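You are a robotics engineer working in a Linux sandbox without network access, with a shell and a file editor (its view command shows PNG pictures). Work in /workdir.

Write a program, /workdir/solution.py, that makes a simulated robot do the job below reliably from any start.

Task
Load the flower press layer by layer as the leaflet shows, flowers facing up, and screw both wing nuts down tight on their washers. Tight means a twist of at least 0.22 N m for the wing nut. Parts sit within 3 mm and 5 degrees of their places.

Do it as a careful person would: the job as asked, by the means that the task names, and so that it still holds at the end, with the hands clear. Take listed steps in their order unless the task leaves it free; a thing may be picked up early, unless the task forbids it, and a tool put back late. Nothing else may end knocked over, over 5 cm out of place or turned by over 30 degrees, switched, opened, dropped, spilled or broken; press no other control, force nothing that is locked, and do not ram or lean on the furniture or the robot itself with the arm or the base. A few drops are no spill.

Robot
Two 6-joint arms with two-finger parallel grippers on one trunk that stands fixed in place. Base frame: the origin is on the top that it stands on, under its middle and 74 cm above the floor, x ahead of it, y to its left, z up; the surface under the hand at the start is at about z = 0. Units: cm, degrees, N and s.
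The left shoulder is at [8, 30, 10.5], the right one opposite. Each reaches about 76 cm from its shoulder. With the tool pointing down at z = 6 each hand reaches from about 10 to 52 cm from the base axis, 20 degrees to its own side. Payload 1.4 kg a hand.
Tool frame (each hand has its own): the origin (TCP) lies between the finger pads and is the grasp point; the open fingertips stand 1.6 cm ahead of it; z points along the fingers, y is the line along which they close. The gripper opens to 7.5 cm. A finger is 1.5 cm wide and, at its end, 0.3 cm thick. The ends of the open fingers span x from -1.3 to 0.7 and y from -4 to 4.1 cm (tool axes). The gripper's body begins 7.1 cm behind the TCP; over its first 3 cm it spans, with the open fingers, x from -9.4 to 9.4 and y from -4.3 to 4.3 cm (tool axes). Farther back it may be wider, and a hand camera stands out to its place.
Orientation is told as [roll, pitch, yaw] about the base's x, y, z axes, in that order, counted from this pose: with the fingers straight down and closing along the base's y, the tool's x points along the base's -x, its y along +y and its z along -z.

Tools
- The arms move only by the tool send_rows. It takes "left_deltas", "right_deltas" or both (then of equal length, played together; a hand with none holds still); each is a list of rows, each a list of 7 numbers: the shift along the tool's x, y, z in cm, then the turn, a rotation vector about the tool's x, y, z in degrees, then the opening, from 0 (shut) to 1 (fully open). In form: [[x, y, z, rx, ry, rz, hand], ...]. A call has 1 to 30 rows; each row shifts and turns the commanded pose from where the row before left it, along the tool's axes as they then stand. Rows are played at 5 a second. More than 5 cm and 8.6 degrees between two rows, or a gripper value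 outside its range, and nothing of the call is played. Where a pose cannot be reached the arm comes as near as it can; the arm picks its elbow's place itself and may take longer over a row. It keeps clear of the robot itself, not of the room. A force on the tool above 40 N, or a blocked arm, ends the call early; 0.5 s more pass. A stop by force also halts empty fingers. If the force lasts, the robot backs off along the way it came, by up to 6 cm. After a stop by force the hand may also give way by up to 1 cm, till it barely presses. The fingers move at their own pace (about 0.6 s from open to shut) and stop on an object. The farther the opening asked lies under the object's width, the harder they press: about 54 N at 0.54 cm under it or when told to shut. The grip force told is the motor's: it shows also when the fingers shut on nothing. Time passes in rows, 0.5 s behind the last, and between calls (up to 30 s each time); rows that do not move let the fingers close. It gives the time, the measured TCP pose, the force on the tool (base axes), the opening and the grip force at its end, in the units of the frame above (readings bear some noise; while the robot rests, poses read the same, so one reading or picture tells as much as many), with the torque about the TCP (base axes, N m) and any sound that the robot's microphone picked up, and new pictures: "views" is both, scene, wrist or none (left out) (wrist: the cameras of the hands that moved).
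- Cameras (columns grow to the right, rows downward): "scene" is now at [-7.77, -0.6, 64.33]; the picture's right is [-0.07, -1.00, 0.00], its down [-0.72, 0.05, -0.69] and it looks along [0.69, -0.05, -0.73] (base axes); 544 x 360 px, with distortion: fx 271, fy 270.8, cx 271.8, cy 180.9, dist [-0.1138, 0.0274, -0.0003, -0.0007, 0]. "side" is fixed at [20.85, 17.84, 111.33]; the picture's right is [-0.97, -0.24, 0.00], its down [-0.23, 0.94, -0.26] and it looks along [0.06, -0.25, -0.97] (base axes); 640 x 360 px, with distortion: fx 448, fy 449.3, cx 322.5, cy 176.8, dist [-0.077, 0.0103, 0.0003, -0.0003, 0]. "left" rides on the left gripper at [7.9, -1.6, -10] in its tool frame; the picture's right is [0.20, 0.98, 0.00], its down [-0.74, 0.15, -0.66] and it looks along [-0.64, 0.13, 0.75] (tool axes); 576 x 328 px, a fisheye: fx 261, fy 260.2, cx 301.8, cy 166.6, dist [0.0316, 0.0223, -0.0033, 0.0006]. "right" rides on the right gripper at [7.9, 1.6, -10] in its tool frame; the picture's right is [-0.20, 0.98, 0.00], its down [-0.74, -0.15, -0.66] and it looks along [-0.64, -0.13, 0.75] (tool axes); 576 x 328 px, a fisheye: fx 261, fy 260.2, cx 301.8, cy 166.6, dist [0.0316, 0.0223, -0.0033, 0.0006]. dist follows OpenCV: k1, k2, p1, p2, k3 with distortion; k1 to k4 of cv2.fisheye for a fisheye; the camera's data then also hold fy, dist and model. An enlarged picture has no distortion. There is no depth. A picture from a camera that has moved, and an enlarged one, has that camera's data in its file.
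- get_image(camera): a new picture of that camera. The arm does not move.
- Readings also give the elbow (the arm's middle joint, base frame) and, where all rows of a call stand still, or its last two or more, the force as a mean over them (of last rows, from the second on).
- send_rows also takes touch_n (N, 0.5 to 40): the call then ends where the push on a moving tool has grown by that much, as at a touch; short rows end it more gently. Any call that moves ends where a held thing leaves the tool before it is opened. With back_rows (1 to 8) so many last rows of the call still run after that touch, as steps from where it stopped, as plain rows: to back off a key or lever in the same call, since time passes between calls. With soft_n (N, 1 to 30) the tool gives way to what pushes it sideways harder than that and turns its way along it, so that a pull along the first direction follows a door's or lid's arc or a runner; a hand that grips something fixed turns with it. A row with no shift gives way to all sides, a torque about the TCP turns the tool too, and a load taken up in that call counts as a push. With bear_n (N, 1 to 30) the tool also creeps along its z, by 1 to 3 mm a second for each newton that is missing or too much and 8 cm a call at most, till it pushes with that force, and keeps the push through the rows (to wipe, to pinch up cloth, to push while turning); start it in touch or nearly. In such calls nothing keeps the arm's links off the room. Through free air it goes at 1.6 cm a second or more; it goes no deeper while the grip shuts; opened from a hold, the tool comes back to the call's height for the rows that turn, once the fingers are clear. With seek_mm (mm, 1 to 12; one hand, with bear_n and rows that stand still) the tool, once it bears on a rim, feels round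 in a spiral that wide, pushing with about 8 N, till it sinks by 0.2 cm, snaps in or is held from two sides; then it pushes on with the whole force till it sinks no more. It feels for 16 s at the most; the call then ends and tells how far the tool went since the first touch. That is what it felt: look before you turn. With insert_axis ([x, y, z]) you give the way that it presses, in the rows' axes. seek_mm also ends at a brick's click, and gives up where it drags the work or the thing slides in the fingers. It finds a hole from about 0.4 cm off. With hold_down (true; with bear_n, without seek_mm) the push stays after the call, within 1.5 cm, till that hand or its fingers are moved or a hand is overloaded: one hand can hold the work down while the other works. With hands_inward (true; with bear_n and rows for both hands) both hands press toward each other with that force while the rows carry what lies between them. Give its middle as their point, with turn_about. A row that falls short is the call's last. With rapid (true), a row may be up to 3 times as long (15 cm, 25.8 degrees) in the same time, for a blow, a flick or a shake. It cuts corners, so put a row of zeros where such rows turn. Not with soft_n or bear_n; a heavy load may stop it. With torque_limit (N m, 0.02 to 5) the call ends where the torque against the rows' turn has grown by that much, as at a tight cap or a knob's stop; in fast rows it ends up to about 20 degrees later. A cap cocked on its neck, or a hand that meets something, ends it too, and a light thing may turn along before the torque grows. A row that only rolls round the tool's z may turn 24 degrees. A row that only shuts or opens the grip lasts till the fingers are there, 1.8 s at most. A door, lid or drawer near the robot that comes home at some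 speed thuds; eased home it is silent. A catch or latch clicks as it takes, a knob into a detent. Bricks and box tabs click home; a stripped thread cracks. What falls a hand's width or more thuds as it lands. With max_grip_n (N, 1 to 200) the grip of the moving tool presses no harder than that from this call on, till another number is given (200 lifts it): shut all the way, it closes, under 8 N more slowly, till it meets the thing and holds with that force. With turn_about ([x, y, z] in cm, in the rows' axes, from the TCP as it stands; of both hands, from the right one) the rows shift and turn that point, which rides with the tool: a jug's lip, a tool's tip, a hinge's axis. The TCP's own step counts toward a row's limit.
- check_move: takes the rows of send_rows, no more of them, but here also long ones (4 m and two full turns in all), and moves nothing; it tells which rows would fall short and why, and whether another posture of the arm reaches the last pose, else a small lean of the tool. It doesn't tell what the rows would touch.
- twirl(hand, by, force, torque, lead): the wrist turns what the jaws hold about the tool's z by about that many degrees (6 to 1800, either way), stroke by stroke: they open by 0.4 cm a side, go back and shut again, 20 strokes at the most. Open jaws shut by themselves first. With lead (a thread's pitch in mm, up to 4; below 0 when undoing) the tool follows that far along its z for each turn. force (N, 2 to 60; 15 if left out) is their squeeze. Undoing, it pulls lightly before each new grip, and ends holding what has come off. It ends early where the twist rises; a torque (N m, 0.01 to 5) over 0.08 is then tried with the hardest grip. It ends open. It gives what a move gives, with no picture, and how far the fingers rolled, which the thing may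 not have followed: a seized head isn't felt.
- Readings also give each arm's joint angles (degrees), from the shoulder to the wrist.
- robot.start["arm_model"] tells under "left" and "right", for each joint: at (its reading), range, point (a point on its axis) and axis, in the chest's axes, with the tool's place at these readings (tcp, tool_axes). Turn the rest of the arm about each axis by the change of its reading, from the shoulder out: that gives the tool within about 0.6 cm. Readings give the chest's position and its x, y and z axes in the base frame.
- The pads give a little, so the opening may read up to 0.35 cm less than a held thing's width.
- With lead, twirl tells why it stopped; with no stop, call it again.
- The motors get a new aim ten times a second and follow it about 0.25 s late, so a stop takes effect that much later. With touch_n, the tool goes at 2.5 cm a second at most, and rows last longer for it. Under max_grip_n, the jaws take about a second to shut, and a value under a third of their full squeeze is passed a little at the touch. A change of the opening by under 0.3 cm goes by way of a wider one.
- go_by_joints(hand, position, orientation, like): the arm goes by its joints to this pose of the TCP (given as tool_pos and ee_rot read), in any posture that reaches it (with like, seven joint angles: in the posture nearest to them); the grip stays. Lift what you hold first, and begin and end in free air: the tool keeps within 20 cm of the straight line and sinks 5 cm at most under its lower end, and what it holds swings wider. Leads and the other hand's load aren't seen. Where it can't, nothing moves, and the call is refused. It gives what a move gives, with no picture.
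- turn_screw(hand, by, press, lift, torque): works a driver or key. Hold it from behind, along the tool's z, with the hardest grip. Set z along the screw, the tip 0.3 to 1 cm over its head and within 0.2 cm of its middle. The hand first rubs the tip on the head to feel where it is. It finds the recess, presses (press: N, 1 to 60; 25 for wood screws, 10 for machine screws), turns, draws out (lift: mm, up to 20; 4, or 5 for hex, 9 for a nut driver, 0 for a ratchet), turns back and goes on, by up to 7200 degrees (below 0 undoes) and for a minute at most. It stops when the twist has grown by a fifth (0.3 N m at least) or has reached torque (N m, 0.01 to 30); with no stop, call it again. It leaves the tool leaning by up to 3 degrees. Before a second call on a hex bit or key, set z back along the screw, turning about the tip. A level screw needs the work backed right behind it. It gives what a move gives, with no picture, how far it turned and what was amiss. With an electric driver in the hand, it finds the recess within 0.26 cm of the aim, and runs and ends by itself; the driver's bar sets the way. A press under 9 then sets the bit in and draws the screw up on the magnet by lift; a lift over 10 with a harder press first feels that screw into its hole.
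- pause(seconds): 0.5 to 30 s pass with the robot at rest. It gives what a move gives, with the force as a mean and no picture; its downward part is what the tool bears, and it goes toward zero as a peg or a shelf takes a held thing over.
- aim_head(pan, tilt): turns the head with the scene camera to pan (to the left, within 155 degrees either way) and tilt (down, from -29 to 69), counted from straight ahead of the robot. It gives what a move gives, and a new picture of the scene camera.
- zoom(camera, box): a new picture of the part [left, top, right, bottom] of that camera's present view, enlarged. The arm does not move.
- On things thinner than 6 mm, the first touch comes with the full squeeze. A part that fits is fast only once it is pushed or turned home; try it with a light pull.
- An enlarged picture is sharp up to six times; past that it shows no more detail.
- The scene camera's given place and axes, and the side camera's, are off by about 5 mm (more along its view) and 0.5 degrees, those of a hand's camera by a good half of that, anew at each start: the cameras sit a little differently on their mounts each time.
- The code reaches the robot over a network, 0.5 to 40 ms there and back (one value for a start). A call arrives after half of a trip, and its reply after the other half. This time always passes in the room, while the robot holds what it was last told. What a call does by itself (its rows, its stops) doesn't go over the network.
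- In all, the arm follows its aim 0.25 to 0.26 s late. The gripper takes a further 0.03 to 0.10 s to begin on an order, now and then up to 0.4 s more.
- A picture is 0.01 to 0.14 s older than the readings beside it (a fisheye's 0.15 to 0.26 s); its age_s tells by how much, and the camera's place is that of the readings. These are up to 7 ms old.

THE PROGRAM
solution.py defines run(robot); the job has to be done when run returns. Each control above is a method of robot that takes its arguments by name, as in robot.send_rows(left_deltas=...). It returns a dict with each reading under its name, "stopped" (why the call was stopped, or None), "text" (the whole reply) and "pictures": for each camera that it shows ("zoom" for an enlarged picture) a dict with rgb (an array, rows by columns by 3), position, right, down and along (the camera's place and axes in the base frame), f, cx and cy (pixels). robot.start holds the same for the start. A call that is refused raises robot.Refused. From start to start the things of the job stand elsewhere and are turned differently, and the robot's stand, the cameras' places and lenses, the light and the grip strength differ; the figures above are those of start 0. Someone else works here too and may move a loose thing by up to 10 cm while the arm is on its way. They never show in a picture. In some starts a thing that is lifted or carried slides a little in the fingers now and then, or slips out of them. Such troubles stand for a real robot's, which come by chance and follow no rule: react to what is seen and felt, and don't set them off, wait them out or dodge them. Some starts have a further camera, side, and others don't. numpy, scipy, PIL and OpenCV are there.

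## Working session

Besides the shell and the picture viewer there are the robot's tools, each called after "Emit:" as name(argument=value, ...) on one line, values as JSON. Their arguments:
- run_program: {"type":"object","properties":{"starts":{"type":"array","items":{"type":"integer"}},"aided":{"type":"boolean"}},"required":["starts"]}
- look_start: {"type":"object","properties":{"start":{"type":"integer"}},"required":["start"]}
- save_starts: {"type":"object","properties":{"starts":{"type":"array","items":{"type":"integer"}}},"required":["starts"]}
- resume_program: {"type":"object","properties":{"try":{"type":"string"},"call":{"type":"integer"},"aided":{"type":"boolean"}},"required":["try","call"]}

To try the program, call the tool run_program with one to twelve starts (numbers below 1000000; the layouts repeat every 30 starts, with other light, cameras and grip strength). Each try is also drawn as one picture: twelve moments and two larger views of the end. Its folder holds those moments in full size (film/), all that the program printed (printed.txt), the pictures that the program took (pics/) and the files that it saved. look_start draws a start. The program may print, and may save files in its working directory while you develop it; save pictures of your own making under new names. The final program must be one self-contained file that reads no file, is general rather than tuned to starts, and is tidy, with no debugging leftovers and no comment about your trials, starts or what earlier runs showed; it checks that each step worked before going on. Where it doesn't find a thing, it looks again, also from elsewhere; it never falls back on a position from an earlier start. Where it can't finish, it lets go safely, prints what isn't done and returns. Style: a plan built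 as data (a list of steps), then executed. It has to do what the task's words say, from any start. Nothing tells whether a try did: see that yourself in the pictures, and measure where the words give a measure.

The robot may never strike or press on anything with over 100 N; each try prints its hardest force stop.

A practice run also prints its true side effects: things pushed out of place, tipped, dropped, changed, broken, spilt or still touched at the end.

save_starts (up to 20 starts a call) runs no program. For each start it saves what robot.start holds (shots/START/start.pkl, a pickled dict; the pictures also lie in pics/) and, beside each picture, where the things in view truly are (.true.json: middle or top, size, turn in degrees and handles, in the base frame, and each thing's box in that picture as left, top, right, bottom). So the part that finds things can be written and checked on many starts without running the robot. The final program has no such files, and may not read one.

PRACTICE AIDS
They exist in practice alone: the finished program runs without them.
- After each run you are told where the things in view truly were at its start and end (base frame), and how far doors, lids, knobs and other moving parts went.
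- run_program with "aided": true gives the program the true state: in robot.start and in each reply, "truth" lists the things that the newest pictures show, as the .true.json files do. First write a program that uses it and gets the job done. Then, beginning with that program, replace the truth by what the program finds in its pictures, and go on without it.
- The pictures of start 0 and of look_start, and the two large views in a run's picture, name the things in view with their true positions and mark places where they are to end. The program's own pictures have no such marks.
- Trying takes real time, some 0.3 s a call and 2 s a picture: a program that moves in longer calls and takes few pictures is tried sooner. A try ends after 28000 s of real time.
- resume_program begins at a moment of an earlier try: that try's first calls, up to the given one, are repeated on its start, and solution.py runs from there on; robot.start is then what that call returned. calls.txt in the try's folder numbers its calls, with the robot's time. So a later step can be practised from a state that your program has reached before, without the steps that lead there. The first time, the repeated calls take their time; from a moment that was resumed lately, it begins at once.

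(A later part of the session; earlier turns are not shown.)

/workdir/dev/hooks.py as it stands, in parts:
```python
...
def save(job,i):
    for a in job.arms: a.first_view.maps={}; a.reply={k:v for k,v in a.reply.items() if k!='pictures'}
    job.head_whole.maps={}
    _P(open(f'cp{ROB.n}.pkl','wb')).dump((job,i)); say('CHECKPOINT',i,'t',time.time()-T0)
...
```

View /workdir/runs/047_start3111/film.png

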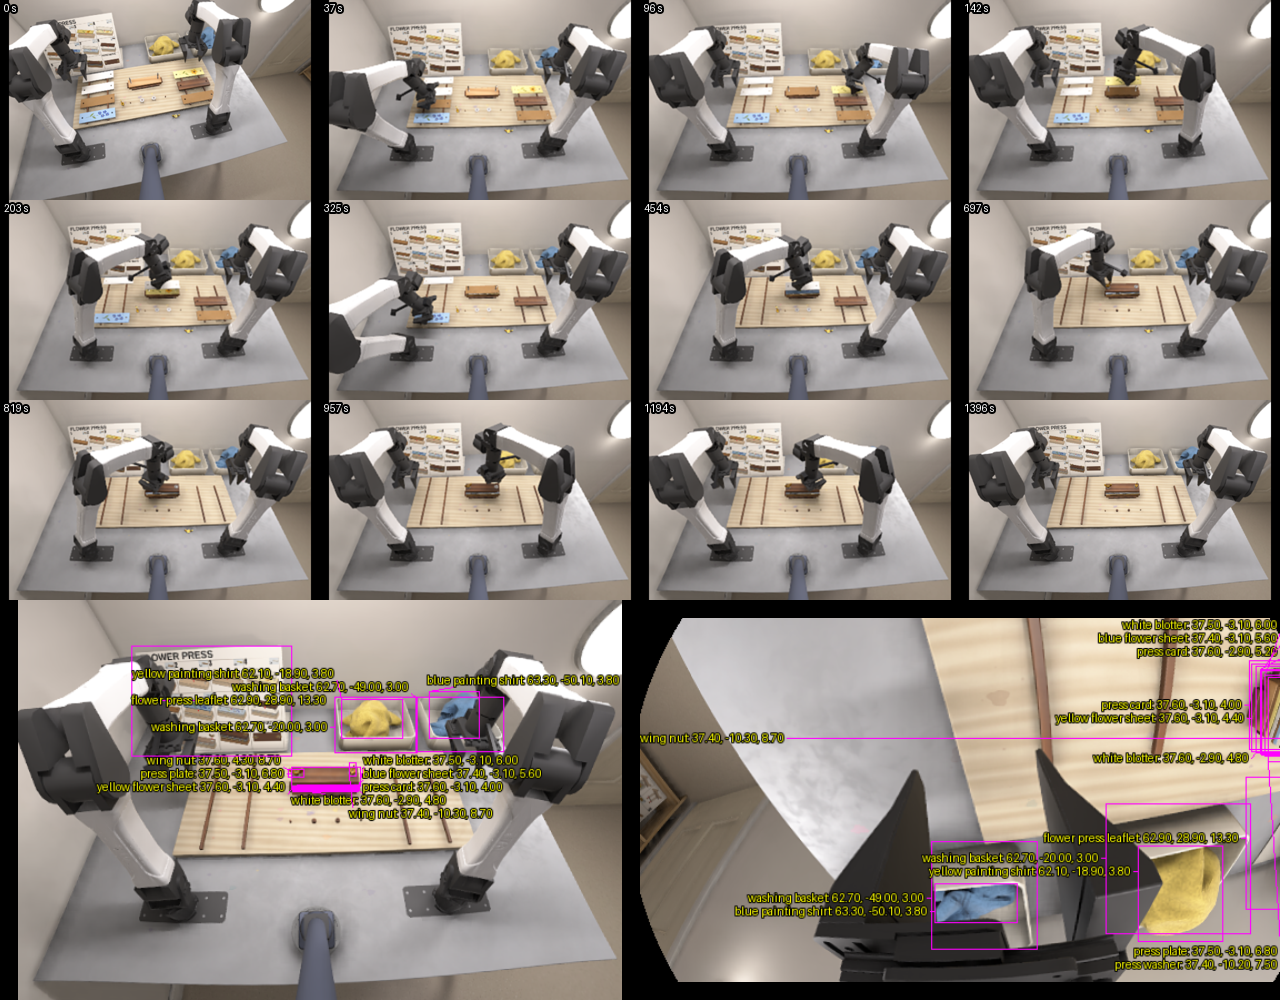

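```bash
cd /workdir/runs/047_start3111 && ls film && ls pics | grep png | head -70 | tr '\n' ' ' && sed -n 1,110p calls.txt | cut -c1-150
```

```text
00_0s.png
01_37s.png
02_96s.png
03_142s.png
04_203s.png
05_325s.png
06_454s.png
07_697s.png
08_819s.png
09_957s.png
10_1194s.png
11_1396s.png
000_left.png 000_right.png 000_scene.png 000_side.png 007_scene.png 008_zoom.png 009_zoom.png 010_zoom.png 012_zoom.png 016_left.png 020_left.png 024_left.png 030_left.png 031_zoom.png 038_left.png 039_zoom.png 041_left.png 042_zoom.png 047_left.png 048_zoom.png 054_right.png 058_right.png 062_right.png 073_zoom.png 074_zoom.png 075_zoom.png 076_zoom.png 082_right.png 086_right.png 094_right.png 095_zoom.png 100_right.png 101_zoom.png 103_right.png 104_zoom.png 109_right.png 110_zoom.png 116_left.png 122_left.png 128_left.png 129_zoom.png 136_left.png 137_zoom.png 140_left.png 141_zoom.png 144_left.png 145_zoom.png 150_left.png 151_zoom.png 153_left.png 154_zoom.png 157_left.png 158_zoom.png 161_left.png 162_zoom.png 164_left.png 165_zoom.png 169_left.png 170_zoom.png 176_right.png 179_right.png 185_right.png 186_zoom.png 192_right.png 193_zoom.png 195_right.png 196_zoom.png 201_right.png 202_zoom.png 207_left.png 1 2.3 s send_rows
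2 3.0 s go_by_joints
3 5.7 s send_rows
4 6.4 s go_by_joints
5 9.6 s send_rows
6 10.7 s aim_head
7 11.2 s zoom
8 11.2 s zoom
9 18.0 s zoom
10 18.7 s zoom
11 19.4 s check_move
12 24.4 s send_rows
13 24.4 s get_image
14 29.8 s send_rows
15 32.1 s send_rows
16 32.1 s get_image
17 34.2 s send_rows
18 36.5 s send_rows
19 36.5 s get_image
20 38.8 s send_rows
21 41.1 s send_rows
22 46.5 s send_rows
23 48.8 s send_rows
24 48.8 s get_image
25 50.2 s zoom
26 53.2 s send_rows
27 55.5 s send_rows
28 57.8 s send_rows
29 60.2 s send_rows
30 60.2 s get_image
31 60.4 s zoom
32 64.0 s send_rows
33 64.0 s get_image
34 64.2 s zoom
35 68.3 s send_rows
36 69.6 s send_rows
37 72.6 s send_rows
38 72.6 s get_image
39 72.9 s zoom
40 78.2 s send_rows
41 78.2 s check_move
42 83.2 s send_rows
43 83.2 s get_image
44 89.1 s send_rows
45 91.5 s send_rows
46 91.5 s get_image
47 93.5 s send_rows
48 95.8 s send_rows
49 95.8 s get_image
50 98.0 s send_rows
51 100.1 s send_rows
52 102.7 s send_rows
53 104.0 s send_rows
54 104.7 s go_by_joints
55 106.2 s send_rows
56 107.8 s send_rows
57 112.7 s send_rows
58 112.7 s zoom
59 112.8 s zoom
60 117.7 s zoom
61 118.3 s zoom
62 119.0 s check_move
63 124.0 s send_rows
64 126.3 s send_rows
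65 126.3 s get_image
66 126.8 s check_move
67 128.3 s send_rows
68 130.6 s send_rows
69 130.6 s get_image
70 132.8 s send_rows
71 134.3 s send_rows
72 136.4 s send_rows
73 141.8 s send_rows
74 144.1 s send_rows
75 144.1 s get_image
76 145.1 s zoom
77 147.9 s send_rows
78 150.3 s send_rows
79 152.6 s send_rows
80 152.6 s get_image
81 152.8 s zoom
82 156.5 s send_rows
83 156.5 s get_image
84 156.8 s zoom
85 160.6 s send_rows
86 161.9 s send_rows
87 164.9 s send_rows
88 164.9 s get_image
89 165.1 s zoom
90 170.6 s send_rows
91 170.7 s check_move
92 175.8 s send_rows
93 178.1 s send_rows
94 178.1 s get_image
95 180.1 s send_rows
96 182.4 s send_rows
97 184.8 s send_rows
98 187.1 s send_rows
99 187.1 s get_image
100 189.2 s send_rows
101 191.3 s send_rows
102 196.7 s send_rows
103 199.0 s send_rows
104 199.0 s get_image
105 199.2 s zoom
106 202.7 s send_rows
107 205.0 s send_rows
108 207.4 s send_rows
109 209.7 s send_rows
110 212.0 s send_rows
```

```bash
cd /workdir/runs/047_start3111 && python3 -c "
from PIL import Image, ImageDraw
names=['pics/062_right.png','pics/074_zoom.png','pics/086_right.png','pics/094_right.png','pics/109_right.png','pics/128_left.png']
W,H=576,330
im=Image.new('RGB',(W*2,H*3))
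for i,n in enumerate(names):
    p=Image.open(n).convert('RGB'); p.thumbnail((W,H))
    im.paste(p,((i%2)*W,(i//2)*H)); ImageDraw.Draw(im).text(((i%2)*W+4,(i//2)*H+4),n,fill=(255,0,0))
im.save('/workdir/tmp/check_3111.png')
"
```

```text
(no output)
```

View /workdir/tmp/check_3111.png

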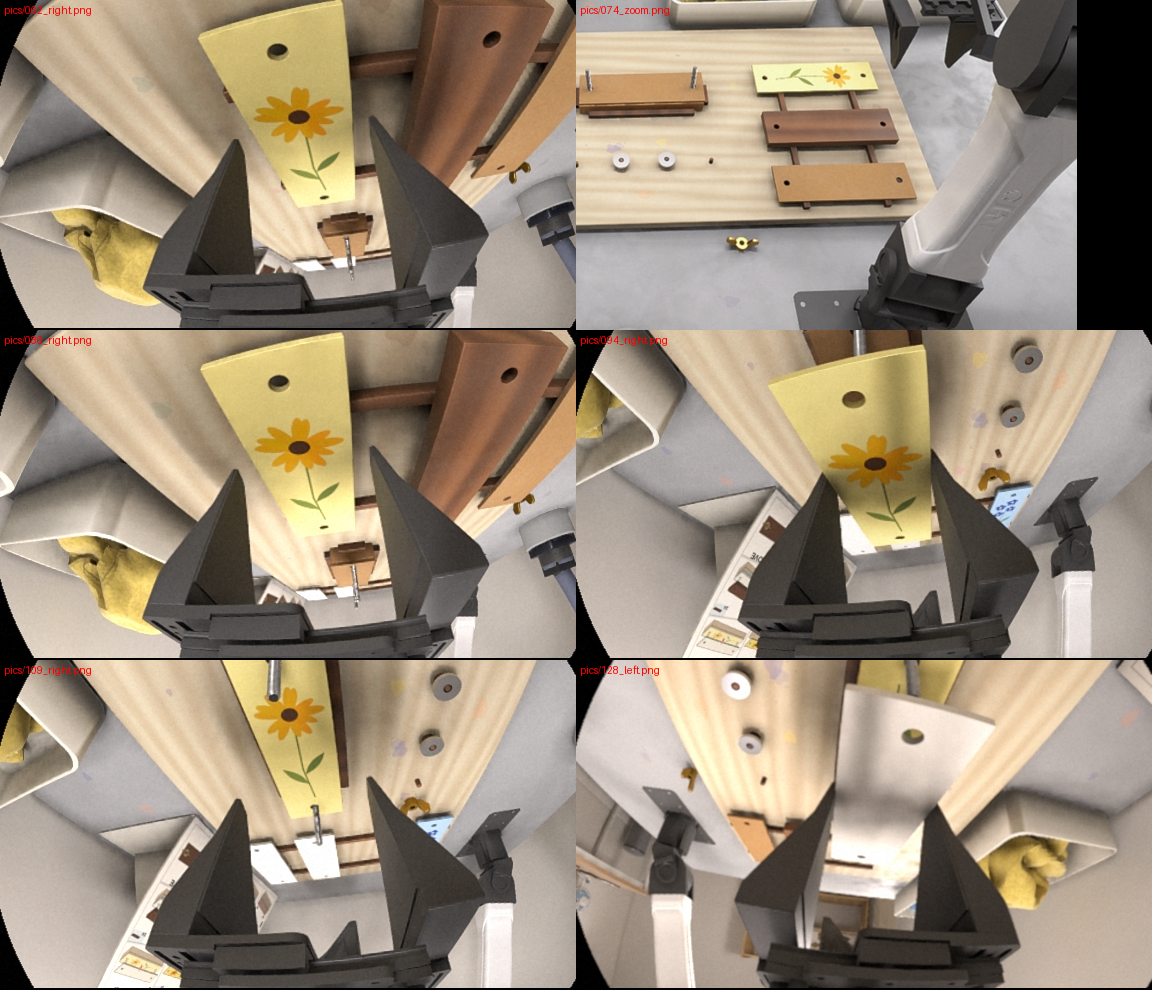

